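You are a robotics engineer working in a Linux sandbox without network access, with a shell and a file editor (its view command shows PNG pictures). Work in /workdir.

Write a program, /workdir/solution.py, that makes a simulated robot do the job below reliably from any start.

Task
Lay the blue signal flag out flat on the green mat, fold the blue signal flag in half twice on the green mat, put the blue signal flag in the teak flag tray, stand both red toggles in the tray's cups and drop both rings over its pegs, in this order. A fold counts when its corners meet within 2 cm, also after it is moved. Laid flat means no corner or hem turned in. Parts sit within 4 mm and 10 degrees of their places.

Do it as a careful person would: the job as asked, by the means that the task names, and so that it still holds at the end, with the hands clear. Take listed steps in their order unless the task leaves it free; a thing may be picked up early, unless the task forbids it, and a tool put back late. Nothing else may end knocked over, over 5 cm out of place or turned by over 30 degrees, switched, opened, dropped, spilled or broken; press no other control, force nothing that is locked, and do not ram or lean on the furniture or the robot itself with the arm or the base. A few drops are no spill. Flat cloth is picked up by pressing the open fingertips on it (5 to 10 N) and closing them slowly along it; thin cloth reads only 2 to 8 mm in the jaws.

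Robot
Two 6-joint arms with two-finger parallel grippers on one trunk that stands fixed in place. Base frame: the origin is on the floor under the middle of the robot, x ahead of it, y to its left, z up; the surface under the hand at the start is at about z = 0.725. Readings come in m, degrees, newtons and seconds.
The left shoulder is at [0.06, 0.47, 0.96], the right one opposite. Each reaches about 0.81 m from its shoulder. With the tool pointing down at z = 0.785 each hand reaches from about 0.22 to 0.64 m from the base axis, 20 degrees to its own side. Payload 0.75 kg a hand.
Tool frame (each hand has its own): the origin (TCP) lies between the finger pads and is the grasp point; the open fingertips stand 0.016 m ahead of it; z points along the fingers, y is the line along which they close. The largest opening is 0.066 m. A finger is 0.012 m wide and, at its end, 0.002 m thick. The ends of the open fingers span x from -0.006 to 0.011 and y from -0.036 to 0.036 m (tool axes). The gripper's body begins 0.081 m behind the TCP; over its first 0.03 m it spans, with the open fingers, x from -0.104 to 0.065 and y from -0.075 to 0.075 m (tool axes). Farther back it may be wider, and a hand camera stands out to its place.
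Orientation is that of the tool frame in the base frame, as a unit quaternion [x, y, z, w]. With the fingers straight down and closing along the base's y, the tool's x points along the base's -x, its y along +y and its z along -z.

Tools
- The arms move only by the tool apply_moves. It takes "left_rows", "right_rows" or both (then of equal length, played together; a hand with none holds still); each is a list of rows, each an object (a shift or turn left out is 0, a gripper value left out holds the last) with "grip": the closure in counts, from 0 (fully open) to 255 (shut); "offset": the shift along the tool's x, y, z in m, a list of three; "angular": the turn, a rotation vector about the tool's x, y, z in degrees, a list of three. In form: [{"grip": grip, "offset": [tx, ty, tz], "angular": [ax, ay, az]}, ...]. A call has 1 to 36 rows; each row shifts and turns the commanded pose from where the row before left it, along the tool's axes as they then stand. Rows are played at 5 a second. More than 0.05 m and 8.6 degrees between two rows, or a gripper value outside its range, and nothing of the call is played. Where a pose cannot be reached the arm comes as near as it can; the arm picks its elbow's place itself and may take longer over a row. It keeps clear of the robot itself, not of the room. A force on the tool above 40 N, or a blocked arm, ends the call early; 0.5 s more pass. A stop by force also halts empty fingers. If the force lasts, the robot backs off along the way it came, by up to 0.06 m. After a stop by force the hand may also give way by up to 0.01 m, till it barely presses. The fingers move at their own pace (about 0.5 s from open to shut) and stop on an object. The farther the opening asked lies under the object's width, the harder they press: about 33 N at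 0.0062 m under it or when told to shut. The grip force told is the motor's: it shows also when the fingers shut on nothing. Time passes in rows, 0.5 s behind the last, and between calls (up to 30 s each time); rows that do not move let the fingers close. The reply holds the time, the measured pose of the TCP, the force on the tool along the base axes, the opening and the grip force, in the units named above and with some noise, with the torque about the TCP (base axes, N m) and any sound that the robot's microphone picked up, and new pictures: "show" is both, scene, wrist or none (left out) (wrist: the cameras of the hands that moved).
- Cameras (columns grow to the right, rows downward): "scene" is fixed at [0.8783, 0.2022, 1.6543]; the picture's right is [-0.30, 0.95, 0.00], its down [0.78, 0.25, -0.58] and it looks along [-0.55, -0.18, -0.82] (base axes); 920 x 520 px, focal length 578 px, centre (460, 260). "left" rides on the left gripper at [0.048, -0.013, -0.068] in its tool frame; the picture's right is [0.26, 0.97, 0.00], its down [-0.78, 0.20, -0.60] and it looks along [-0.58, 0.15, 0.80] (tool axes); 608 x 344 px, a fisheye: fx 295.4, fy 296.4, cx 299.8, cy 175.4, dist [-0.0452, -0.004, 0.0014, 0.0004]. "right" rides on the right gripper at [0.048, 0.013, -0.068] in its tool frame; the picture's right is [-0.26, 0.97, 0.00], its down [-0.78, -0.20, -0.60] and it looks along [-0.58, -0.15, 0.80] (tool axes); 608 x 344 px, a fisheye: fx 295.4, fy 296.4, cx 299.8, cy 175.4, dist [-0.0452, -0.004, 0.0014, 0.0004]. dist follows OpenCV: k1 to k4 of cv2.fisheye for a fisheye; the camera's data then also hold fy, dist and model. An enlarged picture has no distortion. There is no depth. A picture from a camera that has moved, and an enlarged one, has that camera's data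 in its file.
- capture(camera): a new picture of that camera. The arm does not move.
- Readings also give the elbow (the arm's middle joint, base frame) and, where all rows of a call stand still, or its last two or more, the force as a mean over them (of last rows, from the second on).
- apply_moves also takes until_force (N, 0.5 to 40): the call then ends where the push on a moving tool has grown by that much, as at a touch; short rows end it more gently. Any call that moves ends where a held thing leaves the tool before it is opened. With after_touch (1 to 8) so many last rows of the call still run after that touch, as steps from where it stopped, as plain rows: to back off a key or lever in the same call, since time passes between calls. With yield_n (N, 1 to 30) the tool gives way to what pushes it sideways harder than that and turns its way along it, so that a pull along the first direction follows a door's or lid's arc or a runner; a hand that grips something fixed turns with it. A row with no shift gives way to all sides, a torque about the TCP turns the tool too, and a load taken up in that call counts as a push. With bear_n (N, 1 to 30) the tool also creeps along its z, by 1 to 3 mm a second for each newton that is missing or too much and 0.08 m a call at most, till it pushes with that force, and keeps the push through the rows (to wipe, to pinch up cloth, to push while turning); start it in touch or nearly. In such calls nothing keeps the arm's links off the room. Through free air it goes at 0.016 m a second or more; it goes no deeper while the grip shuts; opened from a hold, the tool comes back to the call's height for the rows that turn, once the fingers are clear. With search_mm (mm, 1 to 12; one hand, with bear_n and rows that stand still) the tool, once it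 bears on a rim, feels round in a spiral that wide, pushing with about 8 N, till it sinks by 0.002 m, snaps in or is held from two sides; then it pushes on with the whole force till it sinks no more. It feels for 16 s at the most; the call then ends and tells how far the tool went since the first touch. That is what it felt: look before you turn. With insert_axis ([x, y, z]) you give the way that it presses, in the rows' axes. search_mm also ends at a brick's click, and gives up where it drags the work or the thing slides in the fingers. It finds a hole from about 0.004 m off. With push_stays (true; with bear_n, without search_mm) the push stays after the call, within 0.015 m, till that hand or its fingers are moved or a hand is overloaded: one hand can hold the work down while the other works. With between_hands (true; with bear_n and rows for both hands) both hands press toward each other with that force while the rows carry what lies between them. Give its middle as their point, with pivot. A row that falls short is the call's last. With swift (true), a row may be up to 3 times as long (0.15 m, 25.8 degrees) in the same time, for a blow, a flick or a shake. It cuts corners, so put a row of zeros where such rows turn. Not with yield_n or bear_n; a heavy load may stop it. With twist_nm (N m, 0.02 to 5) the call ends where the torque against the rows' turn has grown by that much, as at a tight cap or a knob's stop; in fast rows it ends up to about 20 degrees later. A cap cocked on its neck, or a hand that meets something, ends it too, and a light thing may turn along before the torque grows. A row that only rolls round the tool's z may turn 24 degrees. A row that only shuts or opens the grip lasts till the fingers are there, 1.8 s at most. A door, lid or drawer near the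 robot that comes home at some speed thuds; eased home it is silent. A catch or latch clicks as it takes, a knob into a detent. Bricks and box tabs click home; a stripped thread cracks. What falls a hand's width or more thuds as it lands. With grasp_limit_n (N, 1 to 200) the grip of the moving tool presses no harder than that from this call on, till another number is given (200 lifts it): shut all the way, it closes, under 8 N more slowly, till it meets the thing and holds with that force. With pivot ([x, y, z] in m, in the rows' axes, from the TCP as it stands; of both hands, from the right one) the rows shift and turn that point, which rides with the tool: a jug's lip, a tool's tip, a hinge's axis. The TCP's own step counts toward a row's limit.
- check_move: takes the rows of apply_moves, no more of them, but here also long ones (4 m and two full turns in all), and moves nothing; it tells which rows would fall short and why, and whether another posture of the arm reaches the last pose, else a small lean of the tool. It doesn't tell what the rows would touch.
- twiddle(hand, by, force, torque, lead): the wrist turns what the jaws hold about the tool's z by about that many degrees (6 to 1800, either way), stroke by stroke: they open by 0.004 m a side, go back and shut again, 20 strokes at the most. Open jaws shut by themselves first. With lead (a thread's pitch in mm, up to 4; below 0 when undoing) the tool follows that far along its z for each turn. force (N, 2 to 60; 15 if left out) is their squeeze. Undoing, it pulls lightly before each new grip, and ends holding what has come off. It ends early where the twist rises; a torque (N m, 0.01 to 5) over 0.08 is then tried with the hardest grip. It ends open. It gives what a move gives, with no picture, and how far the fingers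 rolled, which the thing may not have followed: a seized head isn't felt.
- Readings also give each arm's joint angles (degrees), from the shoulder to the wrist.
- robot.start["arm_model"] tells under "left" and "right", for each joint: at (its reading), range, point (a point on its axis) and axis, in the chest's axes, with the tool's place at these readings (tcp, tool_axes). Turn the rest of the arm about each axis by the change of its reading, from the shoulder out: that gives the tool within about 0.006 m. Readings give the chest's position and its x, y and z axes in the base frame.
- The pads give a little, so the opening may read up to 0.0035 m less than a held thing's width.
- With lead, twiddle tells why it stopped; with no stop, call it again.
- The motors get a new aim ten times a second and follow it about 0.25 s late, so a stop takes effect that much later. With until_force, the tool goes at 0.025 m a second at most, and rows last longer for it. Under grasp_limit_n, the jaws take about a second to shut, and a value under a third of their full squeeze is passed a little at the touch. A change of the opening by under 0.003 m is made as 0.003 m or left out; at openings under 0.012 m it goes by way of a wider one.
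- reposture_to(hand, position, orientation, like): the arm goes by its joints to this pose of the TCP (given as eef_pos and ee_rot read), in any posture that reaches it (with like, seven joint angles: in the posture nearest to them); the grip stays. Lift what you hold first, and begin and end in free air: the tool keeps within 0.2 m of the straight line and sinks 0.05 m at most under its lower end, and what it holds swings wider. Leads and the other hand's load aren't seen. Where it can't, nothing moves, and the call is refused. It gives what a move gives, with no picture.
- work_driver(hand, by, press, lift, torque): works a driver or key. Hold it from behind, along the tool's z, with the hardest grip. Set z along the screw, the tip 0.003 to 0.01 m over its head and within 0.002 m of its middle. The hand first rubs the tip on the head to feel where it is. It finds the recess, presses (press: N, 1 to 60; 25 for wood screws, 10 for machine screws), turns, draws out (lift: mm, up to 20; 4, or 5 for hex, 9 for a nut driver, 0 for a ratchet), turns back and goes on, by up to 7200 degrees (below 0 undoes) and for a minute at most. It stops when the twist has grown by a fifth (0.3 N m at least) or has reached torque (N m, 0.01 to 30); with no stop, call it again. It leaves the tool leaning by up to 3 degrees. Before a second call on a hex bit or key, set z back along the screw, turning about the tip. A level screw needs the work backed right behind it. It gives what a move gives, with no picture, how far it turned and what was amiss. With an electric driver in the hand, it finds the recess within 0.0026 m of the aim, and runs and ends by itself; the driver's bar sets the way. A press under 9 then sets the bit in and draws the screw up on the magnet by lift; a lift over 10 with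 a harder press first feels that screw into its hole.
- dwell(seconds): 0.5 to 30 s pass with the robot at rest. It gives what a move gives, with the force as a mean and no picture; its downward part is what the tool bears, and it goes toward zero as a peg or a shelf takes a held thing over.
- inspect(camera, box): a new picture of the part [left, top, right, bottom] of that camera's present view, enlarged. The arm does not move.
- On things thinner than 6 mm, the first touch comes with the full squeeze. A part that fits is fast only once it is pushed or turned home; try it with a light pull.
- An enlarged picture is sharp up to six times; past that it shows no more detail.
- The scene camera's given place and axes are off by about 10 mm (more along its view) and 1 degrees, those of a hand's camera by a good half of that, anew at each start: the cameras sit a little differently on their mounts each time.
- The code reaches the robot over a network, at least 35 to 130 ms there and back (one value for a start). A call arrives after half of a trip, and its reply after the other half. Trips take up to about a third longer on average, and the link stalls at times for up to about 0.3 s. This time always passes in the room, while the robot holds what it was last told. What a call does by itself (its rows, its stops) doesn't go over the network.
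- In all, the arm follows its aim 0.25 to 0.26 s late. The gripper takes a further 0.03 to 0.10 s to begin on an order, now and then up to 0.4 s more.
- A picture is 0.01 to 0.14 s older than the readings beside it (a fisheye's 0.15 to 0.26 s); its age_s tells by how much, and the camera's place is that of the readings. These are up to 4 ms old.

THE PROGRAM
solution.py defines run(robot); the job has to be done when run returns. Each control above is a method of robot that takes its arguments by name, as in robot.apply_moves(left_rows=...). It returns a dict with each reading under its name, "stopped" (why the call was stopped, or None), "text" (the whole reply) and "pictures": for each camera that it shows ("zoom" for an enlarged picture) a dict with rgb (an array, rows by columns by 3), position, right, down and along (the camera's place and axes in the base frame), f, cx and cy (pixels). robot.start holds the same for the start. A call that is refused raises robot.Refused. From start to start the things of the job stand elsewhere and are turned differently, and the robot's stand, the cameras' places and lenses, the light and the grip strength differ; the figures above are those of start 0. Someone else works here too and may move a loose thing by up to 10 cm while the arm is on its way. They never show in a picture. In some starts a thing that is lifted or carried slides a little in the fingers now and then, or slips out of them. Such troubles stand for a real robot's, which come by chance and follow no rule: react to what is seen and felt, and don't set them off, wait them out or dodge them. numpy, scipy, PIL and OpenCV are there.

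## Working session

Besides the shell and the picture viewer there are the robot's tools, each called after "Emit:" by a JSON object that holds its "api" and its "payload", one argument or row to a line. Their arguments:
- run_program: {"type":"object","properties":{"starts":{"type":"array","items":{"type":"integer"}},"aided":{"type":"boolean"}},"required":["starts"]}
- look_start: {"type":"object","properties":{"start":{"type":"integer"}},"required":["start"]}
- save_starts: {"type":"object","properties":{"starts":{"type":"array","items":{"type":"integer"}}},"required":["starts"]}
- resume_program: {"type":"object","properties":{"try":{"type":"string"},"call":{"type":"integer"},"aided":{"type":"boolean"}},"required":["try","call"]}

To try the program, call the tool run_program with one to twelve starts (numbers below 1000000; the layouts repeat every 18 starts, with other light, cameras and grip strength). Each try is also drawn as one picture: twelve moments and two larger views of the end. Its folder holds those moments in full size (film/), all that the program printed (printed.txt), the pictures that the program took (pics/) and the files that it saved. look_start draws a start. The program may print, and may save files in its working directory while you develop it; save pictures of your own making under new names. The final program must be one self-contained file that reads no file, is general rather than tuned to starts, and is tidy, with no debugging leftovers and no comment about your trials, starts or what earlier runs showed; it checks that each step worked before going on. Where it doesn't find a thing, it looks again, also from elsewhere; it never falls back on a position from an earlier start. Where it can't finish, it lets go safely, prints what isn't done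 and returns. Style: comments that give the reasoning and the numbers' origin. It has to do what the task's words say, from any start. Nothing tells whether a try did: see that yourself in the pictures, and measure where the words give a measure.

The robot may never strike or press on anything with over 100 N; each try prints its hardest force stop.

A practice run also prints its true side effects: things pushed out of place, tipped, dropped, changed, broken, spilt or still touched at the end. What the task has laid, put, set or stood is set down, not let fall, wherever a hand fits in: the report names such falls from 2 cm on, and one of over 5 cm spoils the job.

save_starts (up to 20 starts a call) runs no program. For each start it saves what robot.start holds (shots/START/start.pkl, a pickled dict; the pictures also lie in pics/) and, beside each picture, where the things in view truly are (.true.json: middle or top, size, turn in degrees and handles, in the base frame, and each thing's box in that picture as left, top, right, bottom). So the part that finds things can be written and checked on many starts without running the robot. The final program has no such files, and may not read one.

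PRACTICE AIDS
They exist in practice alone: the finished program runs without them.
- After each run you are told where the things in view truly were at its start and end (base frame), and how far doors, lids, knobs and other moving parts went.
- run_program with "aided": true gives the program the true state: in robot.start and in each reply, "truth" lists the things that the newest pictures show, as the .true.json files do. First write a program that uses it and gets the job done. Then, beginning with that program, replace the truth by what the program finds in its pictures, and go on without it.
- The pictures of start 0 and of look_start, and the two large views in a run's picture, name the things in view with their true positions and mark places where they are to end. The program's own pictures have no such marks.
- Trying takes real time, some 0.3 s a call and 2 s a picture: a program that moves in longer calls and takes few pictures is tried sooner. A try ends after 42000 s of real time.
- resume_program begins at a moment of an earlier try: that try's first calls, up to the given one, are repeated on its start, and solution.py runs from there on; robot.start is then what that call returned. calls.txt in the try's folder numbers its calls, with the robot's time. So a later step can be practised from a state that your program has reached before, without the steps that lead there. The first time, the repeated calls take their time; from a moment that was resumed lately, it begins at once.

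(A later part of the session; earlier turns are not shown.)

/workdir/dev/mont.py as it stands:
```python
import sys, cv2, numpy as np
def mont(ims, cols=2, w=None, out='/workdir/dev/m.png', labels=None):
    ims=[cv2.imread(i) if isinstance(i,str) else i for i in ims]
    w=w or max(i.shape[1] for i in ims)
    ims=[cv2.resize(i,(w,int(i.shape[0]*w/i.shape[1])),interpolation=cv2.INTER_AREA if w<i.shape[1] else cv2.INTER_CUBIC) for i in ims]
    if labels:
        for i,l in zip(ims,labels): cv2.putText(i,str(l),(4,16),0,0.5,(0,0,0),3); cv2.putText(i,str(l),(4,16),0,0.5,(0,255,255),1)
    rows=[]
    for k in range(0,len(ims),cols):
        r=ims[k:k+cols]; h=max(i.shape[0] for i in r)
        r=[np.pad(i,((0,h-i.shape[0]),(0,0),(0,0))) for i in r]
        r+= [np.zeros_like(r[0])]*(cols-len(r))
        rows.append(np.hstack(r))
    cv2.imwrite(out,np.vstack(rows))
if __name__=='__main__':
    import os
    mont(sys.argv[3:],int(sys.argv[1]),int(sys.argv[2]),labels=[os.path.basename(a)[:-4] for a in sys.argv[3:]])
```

```bash
cd /workdir; for f in y6 y7 y8 y9 y10; do echo "=== $f"; grep -nE '^\s*(def |"""|#)' dev/$f.py | cut -c1-200; done; echo; cat dev/y10.py
```

```text
=== y6
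1:def toe_at(point, R):
4:def far_hem(rig, arm, point, tag):
10:def shape(rig, tag):
14:def fold2(rig, far):
19:    def far_pose(hem):
49:    def pair(x, y, h, yaw, tilt):
51:    def path(P): return {a: [p[a] for p in P] for a in arms}
69:def snap2(rig, tag, c):
73:def stow(rig, keeper, c):
82:    def hand(left, height, tilt):
90:def run(robot):
=== y7
1:def toe_at(point, R):
4:def far_hem(rig, arm, point, tag):
10:def shape(rig, tag):
14:def least(values, good):
19:def pat(rig, corners):
29:def aimed(rig, arm, T, force, opening, clear):
37:def fold2(rig, far):
48:    def far_pose(hem, lean):
68:    def pair(x, y, h, yaw, tilt):
70:    def path(P): return {a: [p[a] for p in P] for a in arms}
88:def snap2(rig, tag, c):
92:def stow(rig, keeper, c):
101:    def hand(left, height, tilt):
109:def run(robot):
=== y8
1:def shape(rig, tag):
5:def least(values, good):
10:def aimed(rig, arm, T, force, opening, clear):
18:def fold2(rig, mat, arm):
34:    def pose(x, y, h, lean, tilt):
53:def snap2(rig, tag, c):
58:def run(robot):
=== y9
1:def shape(rig, tag):
5:def least(values, good):
10:def aimed(rig, arm, T, force, opening, clear):
18:def fold2(rig, mat, arm):
31:    def pose(x, y, h, yaw, tilt, lean=0):
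50:def stow(rig, keeper, apex):
59:    def hand(left, height, tilt):
65:def snap2(rig, tag, c):
70:def run(robot):
=== y10
1:def shape(rig, tag):
5:def least(values, good):
10:def aimed(rig, arm, T, force, opening, clear):
18:def fold2(rig, mat, arm):
40:    def pose(x, y, h, yaw, tilt, lean=0):
59:def square(rig, apex, pin, over, tag):
62:    def vee(point): return tips_at(point + bis * (o / 2 - 0.0035), R)
78:def stow(rig, keeper, apex):
87:    def hand(left, height, tilt):
93:def snap2(rig, tag, c):
98:def run(robot):

def shape(rig, tag):
    C = true_corners(rig); f = truth(rig)[0]; D = np.linalg.norm(C[:, None] - C, axis=2) * 1000; m = C.mean(0) * [1, 1, 0] + TABLE * UP
    log(f"Q {tag:7s} t{rig.reply['t']:.0f} MAX {D.max():.0f} at {mm(m[:2])} {mm(C - m)} open {f['lies_open']} top {f['top_z']}".replace(', ', ','), *[f"w{a.width*1000:.1f}" for a in rig.arms], (rig.reply['stopped'] or '')[:60])

def least(values, good):
    for v in values:
        if good(v): break
    return v

def aimed(rig, arm, T, force, opening, clear):
    aim = T
    for attempt in range(3):
        press(rig, {arm: aim}, force, {arm: opening}, 0.0012, clear)
        miss = (tips_of(arm.pose) - tips_of(T)) * [1, 1, 0]; log('   miss', arm.name[0], (miss[:2] * 1000).round(1))
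        if attempt == 2 or (abs(miss[1]) < 0.0025 and abs(miss[0]) < 0.005): return
        aim = shifted(aim, -0.6 * miss); rig.run({arm: [arm.joints] * 2}, push={arm: -UP}); rig.move({arm: shifted(arm.pose, UP * 0.015)}, 0.04)

def fold2(rig, mat, arm):
    other = rig.left if arm is rig.right else rig.right; s = arm.side; o = TUNE['o2']
    C = true_corners(rig); y = C[:, 1].mean(); hem = at([C[:, 0].mean(), y], TABLE); yaw = bearing(C[0] + C[3] - C[1] - C[2]) - 90
    v = rig.peer({arm: lookout(arm, hem - AHEAD * 0.06, 0.3, 0, -10), other: resting_place(other)}, jaws={a: JAW for a in rig.arms})[arm]; dbg('keep', rig, 'roll', v)
    spot = hem - heading(yaw) * TUNE['back'] + LEFT * TUNE['ybias']
    L = least(range(0, 30, 2), lambda l: arm.stretch(tips_at(spot + UP * 0.05, attitude(yaw, l))) < REACH - 0.005)
    N = tips_at(spot, attitude(yaw, L))
    if TUNE['pre'] is not None:
        M = tips_at(hem - heading(yaw) * 0.108, attitude(yaw, 10)); o1 = 0.05
        rig.travel({arm: shifted(M, UP * 0.05)}, 0.05, jaws={arm: o1})
        aimed(rig, arm, M, 9.0, o1, 0.022); pinch(rig, {arm: M}, 9.0, o1)
        rig.run({arm: [arm.joints]}, push={arm: -UP}); M = arm.pose
        if TUNE['pre']: rig.move({arm: [shifted(M, UP * TUNE['pre']), shifted(M, UP * 0.012)]}, 0.06)
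        else: rig.move({arm: shifted(M, UP * 0.008)}, 0.06)
        rig.hold([arm], 2, jaws={arm: 0.03}); rig.move({arm: shifted(M, UP * 0.06)}, 0.1, jaws={arm: o}, show='wrist'); shape(rig, 'pre')
        N = shifted(N, AHEAD * (true_corners(rig)[:, 0].mean() - hem[0]))
    rig.travel({arm: shifted(N, UP * 0.06)}, 0.05, jaws={arm: o}); dbg('wrist', rig, 'over', arm)
    aimed(rig, arm, N, TUNE['f2'], o, 0.022)
    pinch(rig, {arm: N}, TUNE['f2'], o); rig.hold([arm], 1, show='both'); dbg('wrist', rig, 'shut', arm); shape(rig, 'near')
    if arm.width < 0.0005: raise Trouble('no near pinch')
    l = (FLAG[1] - o) / 2; D = l + TUNE['run2']; x0, y0 = tips_of(arm.pose)[:2]; turned = -s * TUNE['turn']
    yend = mat.place[1] - 0.085 if s > 0 else -0.13; ystart = yend + D + 0.025; x1 = min(mat.place[0] - 0.03, 0.40)
    def pose(x, y, h, yaw, tilt, lean=0):
        make = lambda t: tips_at([x, y, TABLE + h], tilted(attitude(yaw, lean), -LEFT, tilt - s * t))
        return make(least(range(0, 50, 2), lambda t: arm.stretch(make(t)) < REACH - 0.01))
    rig.run({arm: [arm.joints]}, push={arm: -UP})
    rig.move({arm: [pose(x0, y0, 0.02, yaw, 0, L), pose(x0, y0, 0.09, yaw, 0, L)]}, 0.08, rest=1, show='both'); shape(rig, 'half'); snap2(rig, 'half', [x0, y0])
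    rig.move({arm: [pose(x0, y0, 0.15, yaw, 0, L / 2), pose(x0, y0, l + 0.045, yaw, 0)]}, 0.08, rest=3, show='both'); shape(rig, 'hang')
    if turned: rig.move({arm: [pose(x1, y0 + s * 0.06, l + 0.045, turned * u, 0) for u in (0.33, 0.67, 1)]}, 0.1)
    rig.move({arm: pose(x1, ystart, l + 0.035, turned, 30)}, 0.12, rest=4, show='both'); shape(rig, 'ready')
    P = [pose(x1, ystart - D * u, h, turned, t) for u, h, t in ((0.38, l - 0.005, 22), (0.745, 0.51 * l, 8), (0.89, 0.33 * l, 0), (0.97, 0.028, -6), (1, 0.016, -10))]
    rig.run({arm: arm.line(P, [1] * len(P))}, swift=True, free=False)
    end = pose(x1, yend, 0.008, turned, -22)
    rig.move({arm: end}, 0.06, show='both'); shape(rig, 'laid')
    rig.hold([arm], 2, jaws={arm: 0.016})
    rig.move({arm: shifted(end, -end[:3, 2] * 0.05)}, 0.08)
    c = at([x1, yend + 0.08], TABLE); arm = rig.right
    v = rig.peer({arm: lookout(arm, c, 0.28, 0, -10), rig.left: resting_place(rig.left)}, jaws={arm: JAW})[arm]; shape(rig, 'FOLD2'); log('   grip', mm(tips_of(end)[:2]), 'lean', L)
    dbg('keep', rig, 'FOLD2z', rig.close_up(arm, v, [c + [x, y, 0] for x in (-0.12, 0.12) for y in (-0.13, 0.13)]))
    return at([x1, yend - 0.018], TABLE)

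def square(rig, apex, pin, over, tag):
    C = true_corners(rig); K = at(C.mean(0), TABLE); left, right = rig.arms; o = TUNE['ov']
    a, b = -LEFT, AHEAD; bis = unit(a + b); R = attitude(bearing(bis), 8)
    def vee(point): return tips_at(point + bis * (o / 2 - 0.0035), R)
    outer = K + a * ((C - K) @ a).min() + b * ((C - K) @ b).min(); inner = K + a * ((C - K) @ a).max() + b * ((C - K) @ b).max()
    S, E = vee(outer - bis * 0.015), vee(K + bis * ((inner - K) @ bis + over))
    goals = {left: shifted(S, UP * 0.03)}; p = at([apex[0] + 0.05, apex[1] + 0.03], TABLE)
    pinned = lambda l: tips_at(p, tilted(attitude(-50, -21), -heading(right.outward(p)), l)); P = pinned(least(range(6, 44, 2), lambda l: right.stretch(shifted(pinned(l), UP * 0.06)) < REACH - 0.01))
    goals[right] = shifted(P, UP * 0.05) if pin else resting_place(right)
    log('   gap', mm(hand_gap(E, goals[right])), 'plat', mm(platform_gap(S)))
    rig.travel(goals, 0.06, jaws={left: o, right: 0.003 if pin else JAW})
    if pin: press(rig, {right: P}, 5.0, {right: 0.003}, 0.004, 0.025)
    press(rig, {left: S}, 3.0, {left: o}, 0.003, 0.006); stroke(rig, {left: S}, 3.0, {left: [[o]]})
    drag(rig, {left: E}, 3.0, 0.025); rig.hold([left], 1, show='both'); shape(rig, tag + 'in'); dbg('wrist', rig, tag, left)
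    log('   vee', mm((tips_of(left.pose) - bis * (o / 2 - 0.0035) - true_corners(rig).mean(0))[:2]))
    rig.move({left: [shifted(left.pose, -bis * 0.012 + UP * 0.002), shifted(left.pose, -bis * 0.02 + UP * 0.05)]}, 0.06)
    if pin: let_up(rig, [right])
    rig.hold([left], 1, show='both'); shape(rig, tag)

def stow(rig, keeper, apex):
    arm = rig.right; o = 0.056; tray = keeper.tray; spot = apex + LEFT * (o / 2 - 0.012)
    lean = least(range(0, 40, 2), lambda l: arm.stretch(tips_at(spot + UP * 0.05 + LEFT * o / 2, attitude(0, l))) < REACH - 0.005)
    T = dipped(tips_at(spot, attitude(0, lean)), -LEFT, 0.0007, o)
    rig.travel({arm: shifted(T, UP * 0.06)}, 0.06, jaws={arm: o})
    press(rig, {arm: T}, 6.0, {arm: o}, 0.002, 0.03); stroke(rig, {arm: T}, 6.0, {arm: [[o]]}); dbg('wrist', rig, '3down', arm)
    E = tips_at(tips_of(arm.pose) + LEFT * (o - 0.005) / 2, T[:3, :3])
    rig.move({arm: E}, 0.016, push={arm: -6.0 * UP}, jaws={arm: 0}, rest=2, show='wrist'); shape(rig, 'scooped'); dbg('wrist', rig, '3shut', arm)
    rig.run({arm: [arm.joints]}, push={arm: -UP}); h = TUNE['carry']
    def hand(left, height, tilt):
        return tips_at(tray.world(Tray.INSIDE * [1, 0, 0] + [0, left, height]), tilted(attitude(tray.yaw, 0), -tray.pose[:3, 1], tilt))
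    rig.move({arm: [shifted(E, UP * 0.03 - LEFT * 0.01), hand(0.16, h, 20), hand(0.06, max(0.055, h * 0.7), 20), hand(-0.07, 0.035, 5), hand(-0.07, 0.016, 0)]}, 0.1, show='wrist'); shape(rig, 'in')
    rig.hold([arm], 2, jaws={arm: 0.024})
    v = rig.peer({arm: lookout(arm, tray.world([-0.03, 0, 0]), 0.28, tray.yaw, -5)}, jaws={arm: JAW})[arm]; dbg('keep', rig, 'TRAY', v); shape(rig, 'TRAY')

def snap2(rig, tag, c):
    if 'sv' not in DEV: DEV['sv'] = rig.look(rig.scene)
    dbg('keep', rig, tag, rig.close_up(rig.scene, DEV['sv'], [[c[0] + x, c[1] + y, TABLE + z] for x in (-0.1, 0.1) for y in (-0.18, 0.18) for z in (0, 0.2)]))

@guarded
def run(robot):
    rig,mat=begin(robot); k=ORDER.index(START)
    TUNE.update(open1=0.044,f1=9.0,run=0.1,bias=0.0035,o2=0.065,back=[0.075,0.058][k//3%2],pre=[None,0,0.05][k%3],f2=10.0,run2=0.08,turn=180,ybias=0,carry=0.07,ov=[0.05,0.064][k//6])
    log('mode',*[f'{a}={b}' for a,b in TUNE.items()][4:])
    keeper=TrayKeeper(rig)
    if rig.reply['t']<1:
        rig.travel({arm: resting_place(arm) for arm in rig.arms})
        place=choose_place(rig,mat)
        keeper.find(); keeper.make_room(0.32,place[1]-FLAG[1]/2-0.012)
        corners=lay_flat(rig,mat,place)
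        ends=fold1(rig,corners,place,0.33)
    pairs(rig,'FOLD1')
    if np.ptp(true_corners(rig)[:,0])>0.04: raise Trouble('fold 1')
    apex=fold2(rig,mat,rig.right if mat.place[1]<0.02 else rig.left)
    if np.ptp(true_corners(rig),axis=0).max()<0.075:
        square(rig,apex,False,0.012,'SQ1'); apex=at(true_corners(rig).mean(0)+[0.06,-0.172,0],TABLE)
        square(rig,apex,True,0.012,'SQ2'); c=apex+LEFT*0.08; arm=rig.right
        v = rig.peer({arm: lookout(arm, c, 0.28, 0, -10), rig.left: resting_place(rig.left)}, jaws={arm: JAW})[arm]
        dbg('keep', rig, 'SQz', rig.close_up(arm, v, [c + [x, y, 0] for x in (-0.12, 0.12) for y in (-0.13, 0.13)]))
ORDER=[216,217,218,219,220,221,222,223,224,228,230,232]
```

```bash
cd /workdir; for f in x9 x10 x11 x12 x13 x14 x15 x16 x17 y2 y3 y4 y5; do echo "=== $f"; grep -nE '^\s*(def |"""|#)' dev/$f.py | cut -c1-170; done; cat dev/z2.py
```

```text
=== x9
1:def roll_of(a): return np.degrees(np.arcsin(a.pose[2,1]))
2:def rolled(T,r):
3:    """same tips, jaw line tilted to r degrees"""
5:def rock(rig,rolls,F,rows=2):
7:def st(rig): return ' | '.join(f"{a.name[0]} roll {roll_of(a):.2f} z {(tips_of(a.pose)[2]-TABLE)*1000:.2f} x {tips_of(a.pose)[0]*1000:.1f} F {a.force[0]:.1f} {a.force[2
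8:def flatten(rig,mat,off):
17:    def spread(W): return {L:tips_at([0.42-0.15+s,my+W/2-iL,TABLE],attitude(-90,10)),R:tips_at([0.42-0.15+s,my-W/2+iR,TABLE],attitude(90,10))}
20:def let_up(rig,arms):
23:def run2(robot):
=== x10
1:def lay(rig,bar,st,l,e,w,sw,D,off,tag,t,t_end):
2:    def S(s,h): return (e-w*(D-s),h,sw,t+(t_end-t)*s/D)
7:def grab(rig,G,F,off,ends,axis,stage,v=False,clear=0.005):
8:    """ends[arm]: corner index lists on both sides"""
26:def run2(robot):
34:    # fold 1
47:    # fold 2
75:    def corner(sx,sy): return Q[np.argmax(Q[:,0]*sx+Q[:,1]*sy)]
79:    def go(stations,R0,pull0,speed=0.07):
=== x11
1:def run2(robot):
25:    def fling(k):
27:        def S(s,h): return ((X,ye+D-s),h,sw,28-16*s/D)
31:    def comb():
36:    def smoothe():
=== x12
1:def shutting(w):
4:def rel2(rig,tag,off,arm):
9:def run2(robot):
29:    def P(y,h,tilt=0): return tips_at([X,y,TABLE+h],turn([np.radians(tilt),0,0])@R0)
33:    def target():
37:    def arc(deg): a=np.radians(deg); q=r*(1-(1-k)*np.sin(2*a)); return P(yf-q*np.sin(a),q*np.cos(a)+0.012,T*deg/80)
=== x13
1:def scoop(rig,arm,T,w,F,dip):
5:def wipe(rig,arm,p,way,F=4,roll=2.0,lean=10):
11:def run2(robot):
34:    def P(y,h,tilt=0): return tips_at([X,y,TABLE+h],turn([np.radians(tilt),0,0])@R0)
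38:    def target():
42:    def arc(deg): b=np.radians(deg); q=r*(1-(1-k)*np.sin(2*b)); return P(yf-q*np.sin(b),q*np.cos(b)+0.012,10*np.sin(2*b))
=== x14
1:def own(rig,off,fake):
4:def pairs(rig,tag,off,P,arms,body):
11:def nip(rig,G,w,F=10):
15:def fold_c(rig,off,tag,G,body,L,w,P,start,speed,style,tilt,fakes):
26:    def aim():
31:    def arc(deg): t=np.radians(deg); q=(r-0.008)*(1-0.12*np.sin(2*t)); return (f-b*q*np.sin(t),q*np.cos(t)+0.015,s,-tilt*max(0,1-deg/60))
45:def run2(robot):
=== x15
2:def zoom(rig,arm,tag,box=(160,50,460,260)):
4:def tr(rig,tag,off,arms):
9:def true3(rig,off): return np.array(thing(rig.reply,'blue signal flag')[0]['own_corners'])+np.r_[off,0]
10:def set_down(rig,G,outs,w,F,dip):
14:def scoop(rig,G,outs,w,F,dip,off,tag,pics):
22:def tilted(R,way,deg): return turn(np.cross(UP,way)*np.radians(deg))@R
23:def let_go(rig,E,way,a,kind,off,tag):
26:    def back(T): y=T[:3,1]*np.sign(T[2,1]+1e-9); return shifted(T,y*w/2) if abs(T[2,1])>0.1 else T
34:def pat(rig,G,F=3):
36:def run2(robot):
40:    #   a along dip lean hend rel short
57:    def goal():
60:    def arc(deg):
63:    def path(ps): return {k:[p[k] for p in ps] for k in ps[0]}
74:    def survey(tag,arms=both):
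89:    # fold 2
102:    def P(y,h,t=0): return tips_at([Xp,y,TABLE+h],tilted(R0,-Y,t))
103:    def low(): C=corners(rig,off,2); return (C[1]+C[2])/2 if not FAKE else at((0.28,yo),TABLE)
106:    def aim():
110:    def arc2(deg): b=np.radians(deg); q=r*(1-0.13*np.sin(2*b)); return P(yf-q*np.sin(b),q*np.cos(b)+0.012,tilt*min(1,(deg+20)/70))
=== x16
1:def run2(robot):
5:    #   a along fast hend wopen
8:    #   a along fast hend wopen dip tilt
24:    def goal():
28:    def arc(deg):
40:    def survey(tag):
52:    # fold 2, right hand
63:    def P(y,h,t=0): return tips_at([Xp,y,TABLE+h],tilted(R0,Y,t))
64:    def low(): C=corners(rig,off,2); return (C[0]+C[3])/2 if not FAKE else at((0.28,yo),TABLE)
67:    def aim():
71:    def arc2(deg): b=np.radians(deg); q=r*(1-0.13*np.sin(2*b)); return P(yf+q*np.sin(b),q*np.cos(b)+0.012,tilt*min(1,(deg+20)/70))
=== x17
1:def run2(robot):
4:    def cs(): return true3(rig,off) if not FAKE else FC
25:    def P(y,h,phi,x=p0[0]): return tips_at([x,y,TABLE+h],spun(0,t+20*np.sin(np.radians(phi)),-90-phi*0.95))
26:    def low(): C=cs(); return (C[0]+C[3])/2
31:    def arc2(deg): b=np.radians(deg); q=r*(1-0.1*np.sin(2*b)); return P(yf+q*np.sin(b),q*np.cos(b)+0.012,90+deg)
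=== y2
1:def lower_tip_at(point, R, opening):
5:def slip_under(rig, hems, height, depth, tag):
6:    """hems: arm -> (point on the hem, tool axes)"""
7:    def poses(depth, height, opening=0.04):
22:def raise_hem(rig, arm, corner, first, span, end, inset, lean=20):
30:def side_hold(arm, flip, tilt):
34:def far_corners(rig, corners):
54:def intool(rig, tag):
58:def fold1(rig, corners):
66:    def hands(distance, height, flip, tilt, slack):
89:def release(rig, poses):
99:def grip2(rig):
122:def fold2(rig, mat, station):
128:    def hand(x, y, height, tilt):
135:    def find():
141:    def arc(degrees):
162:def run(robot):
=== y3
1:def intool(rig, tag, arm, ids):
5:def pairs(rig, tag):
10:def fold1(rig, corners, place):
23:    def hands(x, h, tilt):
25:    def path(P): return {a: [p[a] for p in P] for a in arms}
39:def lower_tip_at(point, R, opening):
43:def find_tent(view, corner):
54:def grip2(rig, c):
71:        def pose(depth, h, opening=0.036): return lower_tip_at(c.spot(s, d + depth, h), R, opening)
86:def fold2(rig, mat, place):
91:    def hand(x, y, height, tilt):
95:    def find():
101:    def arc(degrees):
120:    def see(tag):
131:def run(robot):
=== y4
1:def lower_tip_at(point, R, opening):
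5:def find_arch(view, corner):
16:def right_corner(rig):
19:def make_arch(rig, c):
41:def grip2(rig):
52:        def pose(depth, h, opening=w, s=s): return lower_tip_at(c.spot(s, d + depth, h), R, opening)
68:def fold2(rig, mat, place):
73:    def hand(x, y, height, tilt):
77:    def find():
83:    def arc(degrees):
91:    def see(tag):
112:def run(robot):
=== y5
1:def rel(rig, tag, arm, ids):
5:def within_reach(arm, pose, values):
10:def scoop(rig, arm, T, way, force, opening=0.064):
11:    """pin finger (on the side `way`) stays; T is the pose with open jaws"""
19:def grip2(rig):
23:    def lpose(s, h, lean, d=0.0, t=0): return tips_at(c.spot(s, inset + d, h), tilted(attitude(-90, lean), -AHEAD, t))
52:def fold2(rig, mat, place):
57:    def hand(x, y, height, tilt):
59:    def find():
69:    def arc(degrees):
76:    def see(tag):
95:def run(robot):
SWINGS = {  # travel, height, tilt; the first is the start
 'now': [(0, 192, 30), (90, 152, 22), (176, 80, 8), (210, 52, 0), (229, 28, -6), (236, 16, -10)],
 'fast': [(0, 185, 30), (115, 130, 20), (205, 58, 4), (240, 22, -8)],
}
def gather(rig, arm, T, force, opening, share):
    start = tips_of(arm.pose); way = unit(T[:3, 1] * [1, 1, 0]) * -np.sign(T[1, 1])
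    stroke(rig, {arm: T}, force, {arm: [[opening]]})
    for w in (opening - 0.007, opening - 0.016, opening - 0.03, 0.016, 0.0):
        E = tips_at(at(start + way * share * (opening - max(w, 0.003)) / 2, tips_of(arm.pose)[2]), T[:3, :3])
        rig.move({arm: E}, 0.02, push={arm: force * (0.15 * way - UP)}, jaws={arm: w})
        if rig.reply['stopped']: arm.push = np.zeros(3); bear(rig, [arm], force)
        stroke(rig, {arm: T}, force, {arm: [[w]]})
    log('   gathered', mm(tips_of(arm.pose) - start))

def fold2(rig, mat, arm):
    other = rig.left if arm is rig.right else rig.right; s = arm.side; o = TUNE['o2']
    C = true_corners(rig); y = C[:, 1].mean(); hem = at([C[:, 0].mean(), y], TABLE); yaw = bearing(C[0] + C[3] - C[1] - C[2]) - 90
    spot = hem - heading(yaw) * TUNE['back'] + LEFT * TUNE['ybias']; yaw += TUNE['delta']
    L = least(range(0, 30, 2), lambda l: max(arm.stretch(tips_at(spot + UP * 0.05 - LEFT * d, attitude(yaw, l))) for d in (0, 0.03)) < REACH - 0.005)
    N = tips_at(spot, attitude(yaw, L))
    if TUNE['kink']:
        K = tips_at(hem - heading(yaw) * 0.122, attitude(yaw, 8))
        rig.travel({other: resting_place(other), arm: shifted(K, UP * 0.05)}, 0.07, jaws={arm: 0.016})
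        press(rig, {arm: K}, 6.0, {arm: 0.016}, 0.002, 0.024); let_up(rig, [arm]); rig.hold([arm], 1, show='wrist'); shape(rig, 'kink')
    rig.travel({other: resting_place(other), arm: shifted(N, UP * 0.06)}, 0.07, jaws={arm: o})
    aimed(rig, arm, N, TUNE['f2'], o, 0.022)
    gather(rig, arm, N, TUNE['f2'], o, 1.0); rig.hold([arm], 1, show='wrist'); shape(rig, 'shut')
    if arm.width < 0.0005: raise Trouble('no near pinch')
    l = (FLAG[1] - o) / 2; x0, y0 = tips_of(arm.pose)[:2]
    yend = mat.place[1] - 0.105 if s > 0 else -0.14; ystart = yend + 0.275; x1 = min(mat.place[0] - 0.02, 0.40)
    def pose(x, y, h, yaw, tilt, lean=0):
        make = lambda t: tips_at([x, y, TABLE + h], tilted(attitude(yaw, lean), -LEFT, tilt - s * t))
        return make(least(range(0, 50, 2), lambda t: arm.stretch(make(t)) < REACH - 0.01))
    rig.run({arm: [arm.joints]}, push={arm: -UP})
    rig.move({arm: [pose(x0, y0, 0.02, yaw, 0, L), pose(x0, y0, 0.09, yaw, 0, L), pose(x0, y0, 0.15, yaw, 0, L / 2), pose(x0, y0, l + 0.045, yaw, 0)]}, 0.08, rest=2, show='wrist'); shape(rig, 'hang')
    P = [pose(x1, ystart - d / 1000, h / 1000, 0, t) for d, h, t in SWINGS[TUNE['swing']]]
    rig.move({arm: [shifted(P[0], UP * 0.01), P[0]]}, 0.09, rest=4)
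    rig.run({arm: arm.line(P[1:], [1] * (len(P) - 1))}, swift=True, free=False)
    end = pose(x1, yend, 0.008, 0, -22)
    rig.move({arm: end}, 0.06)
    rig.hold([arm], 2, jaws={arm: 0.016})
    rig.move({arm: shifted(end, -end[:3, 2] * 0.05)}, 0.08, show='wrist'); shape(rig, 'FOLD2')

def nudge_layer(rig, arm, spot, d, force):
    out = arm.outward(spot)
    T = tips_at(spot, attitude(out, least(range(0, 45, 3), lambda l: arm.stretch(tips_at(spot + UP * 0.06 + heading(out) * 0.015, attitude(out, l))) < REACH - 0.01)))
    rig.travel({arm: shifted(T, UP * 0.04)}, 0.05, jaws={arm: 0.003})
    press(rig, {arm: T}, force, {arm: 0.003}, 0.004, 0.02); a = tips_of(arm.pose)
    drag(rig, {arm: shifted(arm.pose, d)}, force, 0.02); b = tips_of(arm.pose)
    let_up(rig, [arm]); rig.hold([arm], 1, show='wrist')
    return b - a

SPOTS = dict(corner=(-0.03, -0.028), roll=(-0.125, -0.022), mid=(-0.075, -0.075), hem=(-0.025, -0.1))
MOVES = [('corner', 'y+'), ('roll', 'x-'), ('mid', 'y-'), ('roll', 'x+'), ('roll', 'y+'), ('corner', 'x+'), ('hem', 'y-'), ('corner', 'x-'), ('roll', 'y-')]
@guarded
def run(robot):
    rig,mat=begin(robot); k=ORDER.index(START)
    TUNE.update(open1=0.044,f1=9.0,run=0.1,bias=(0.001,0.004),o2=0.065,f2=10.0,ybias=0.003,delta=-1.5,back=[0.045,0.06,0.08][k%3],swing=['now','fast'][k//3%2],kink=k//6)
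    log('mode',*[f'{a}={b}' for a,b in TUNE.items()][8:])
    keeper=TrayKeeper(rig)
    rig.travel({arm: resting_place(arm) for arm in rig.arms})
    place=choose_place(rig,mat)
    keeper.find(); keeper.make_room(0.32,place[1]-FLAG[1]/2-0.012)
    corners=lay_flat(rig,mat,place)
    if k%4==0:
        arm=rig.left; p=corners[3].spot(0.007,0.007); out=arm.outward(p); T=tips_at(p,attitude(out,15))
        rig.travel({arm:shifted(T,UP*0.04)},0.05,jaws={arm:0.003}); press(rig,{arm:T},6.0,{arm:0.003},0.002,0.02); rig.hold([arm],1,show='wrist'); z=true_corners(rig)[3,2]
        robot.dwell(seconds=15); let_up(rig,[arm]); rig.hold([arm],3,show='wrist'); log('EAR',mm([z-TABLE,true_corners(rig)[3,2]-TABLE]))
    ends=fold1(rig,corners,place,0.33)
    if np.ptp(true_corners(rig)[:,0])>0.04: raise Trouble('fold 1')
    fold2(rig,mat,rig.right if mat.place[1]<0.02 else rig.left)
    arm=rig.left; c=at(true_corners(rig).mean(0)+[-0.06,-0.07,0],TABLE)
    v=rig.peer({arm:lookout(arm,c,0.26,0,-10),rig.right:resting_place(rig.right)},jaws={arm:JAW})[arm]
    dbg('keep',rig,'FOLD2z',rig.close_up(arm,v,[c+[x,y,0] for x in (-0.11,0.11) for y in (-0.12,0.12)]))
    if np.ptp(true_corners(rig),axis=0).max()>0.08: return
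    for j in range(5):
        name,w=MOVES[(5*k+j)%9]; d=(AHEAD if w[0]=='x' else LEFT)*(0.018 if w[1]=='+' else -0.018); C=true_corners(rig)
        spot=at(C[[0,3]].mean(0)[:2]+SPOTS[name],TABLE); went=nudge_layer(rig,arm,spot,d,5.0); D=true_corners(rig)-C
        log('DRAG',name,w,mm(went[:2]),'3',mm(D[3]),'0',mm(D[0,:2]),'1',mm(D[1,:2]),'2',mm(D[2,:2]))
    v=rig.peer({arm:lookout(arm,c,0.26,0,-10)},jaws={arm:JAW})[arm]; shape(rig,'END')
    dbg('keep',rig,'ENDz',rig.close_up(arm,v,[c+[x,y,0] for x in (-0.11,0.11) for y in (-0.12,0.12)]))
```

```bash
cd /workdir; ls runs/044_start216 runs/044_start216/film; python3 dev/mont.py 3 608 $(for s in 216 217 218 219 220 221 222 223 224 228 230 232; do ls runs/044_start$s/*bundle* | head -1; done)
```

```text
runs/044_start216:
calls.txt
film
film.png
log.txt
pics
printed.txt
s01_trayr.jpg
s02_trayr.jpg
s03_sidesl.jpg
s04_sidesr.jpg
s05_sidesl.jpg
s06_sidesr.jpg
s07_layersl.jpg
s08_layerszl.jpg
s09_layersr.jpg
s10_layerszr.jpg
s11_trayr.jpg
s12_bundler.jpg
s13_trayr.jpg
s14_bundler.jpg
solution.py
views.pkl

runs/044_start216/film:
00_0s.png
01_2s.png
02_15s.png
03_26s.png
04_39s.png
05_50s.png
06_67s.png
07_78s.png
08_92s.png
09_98s.png
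10_115s.png
11_120s.png
```

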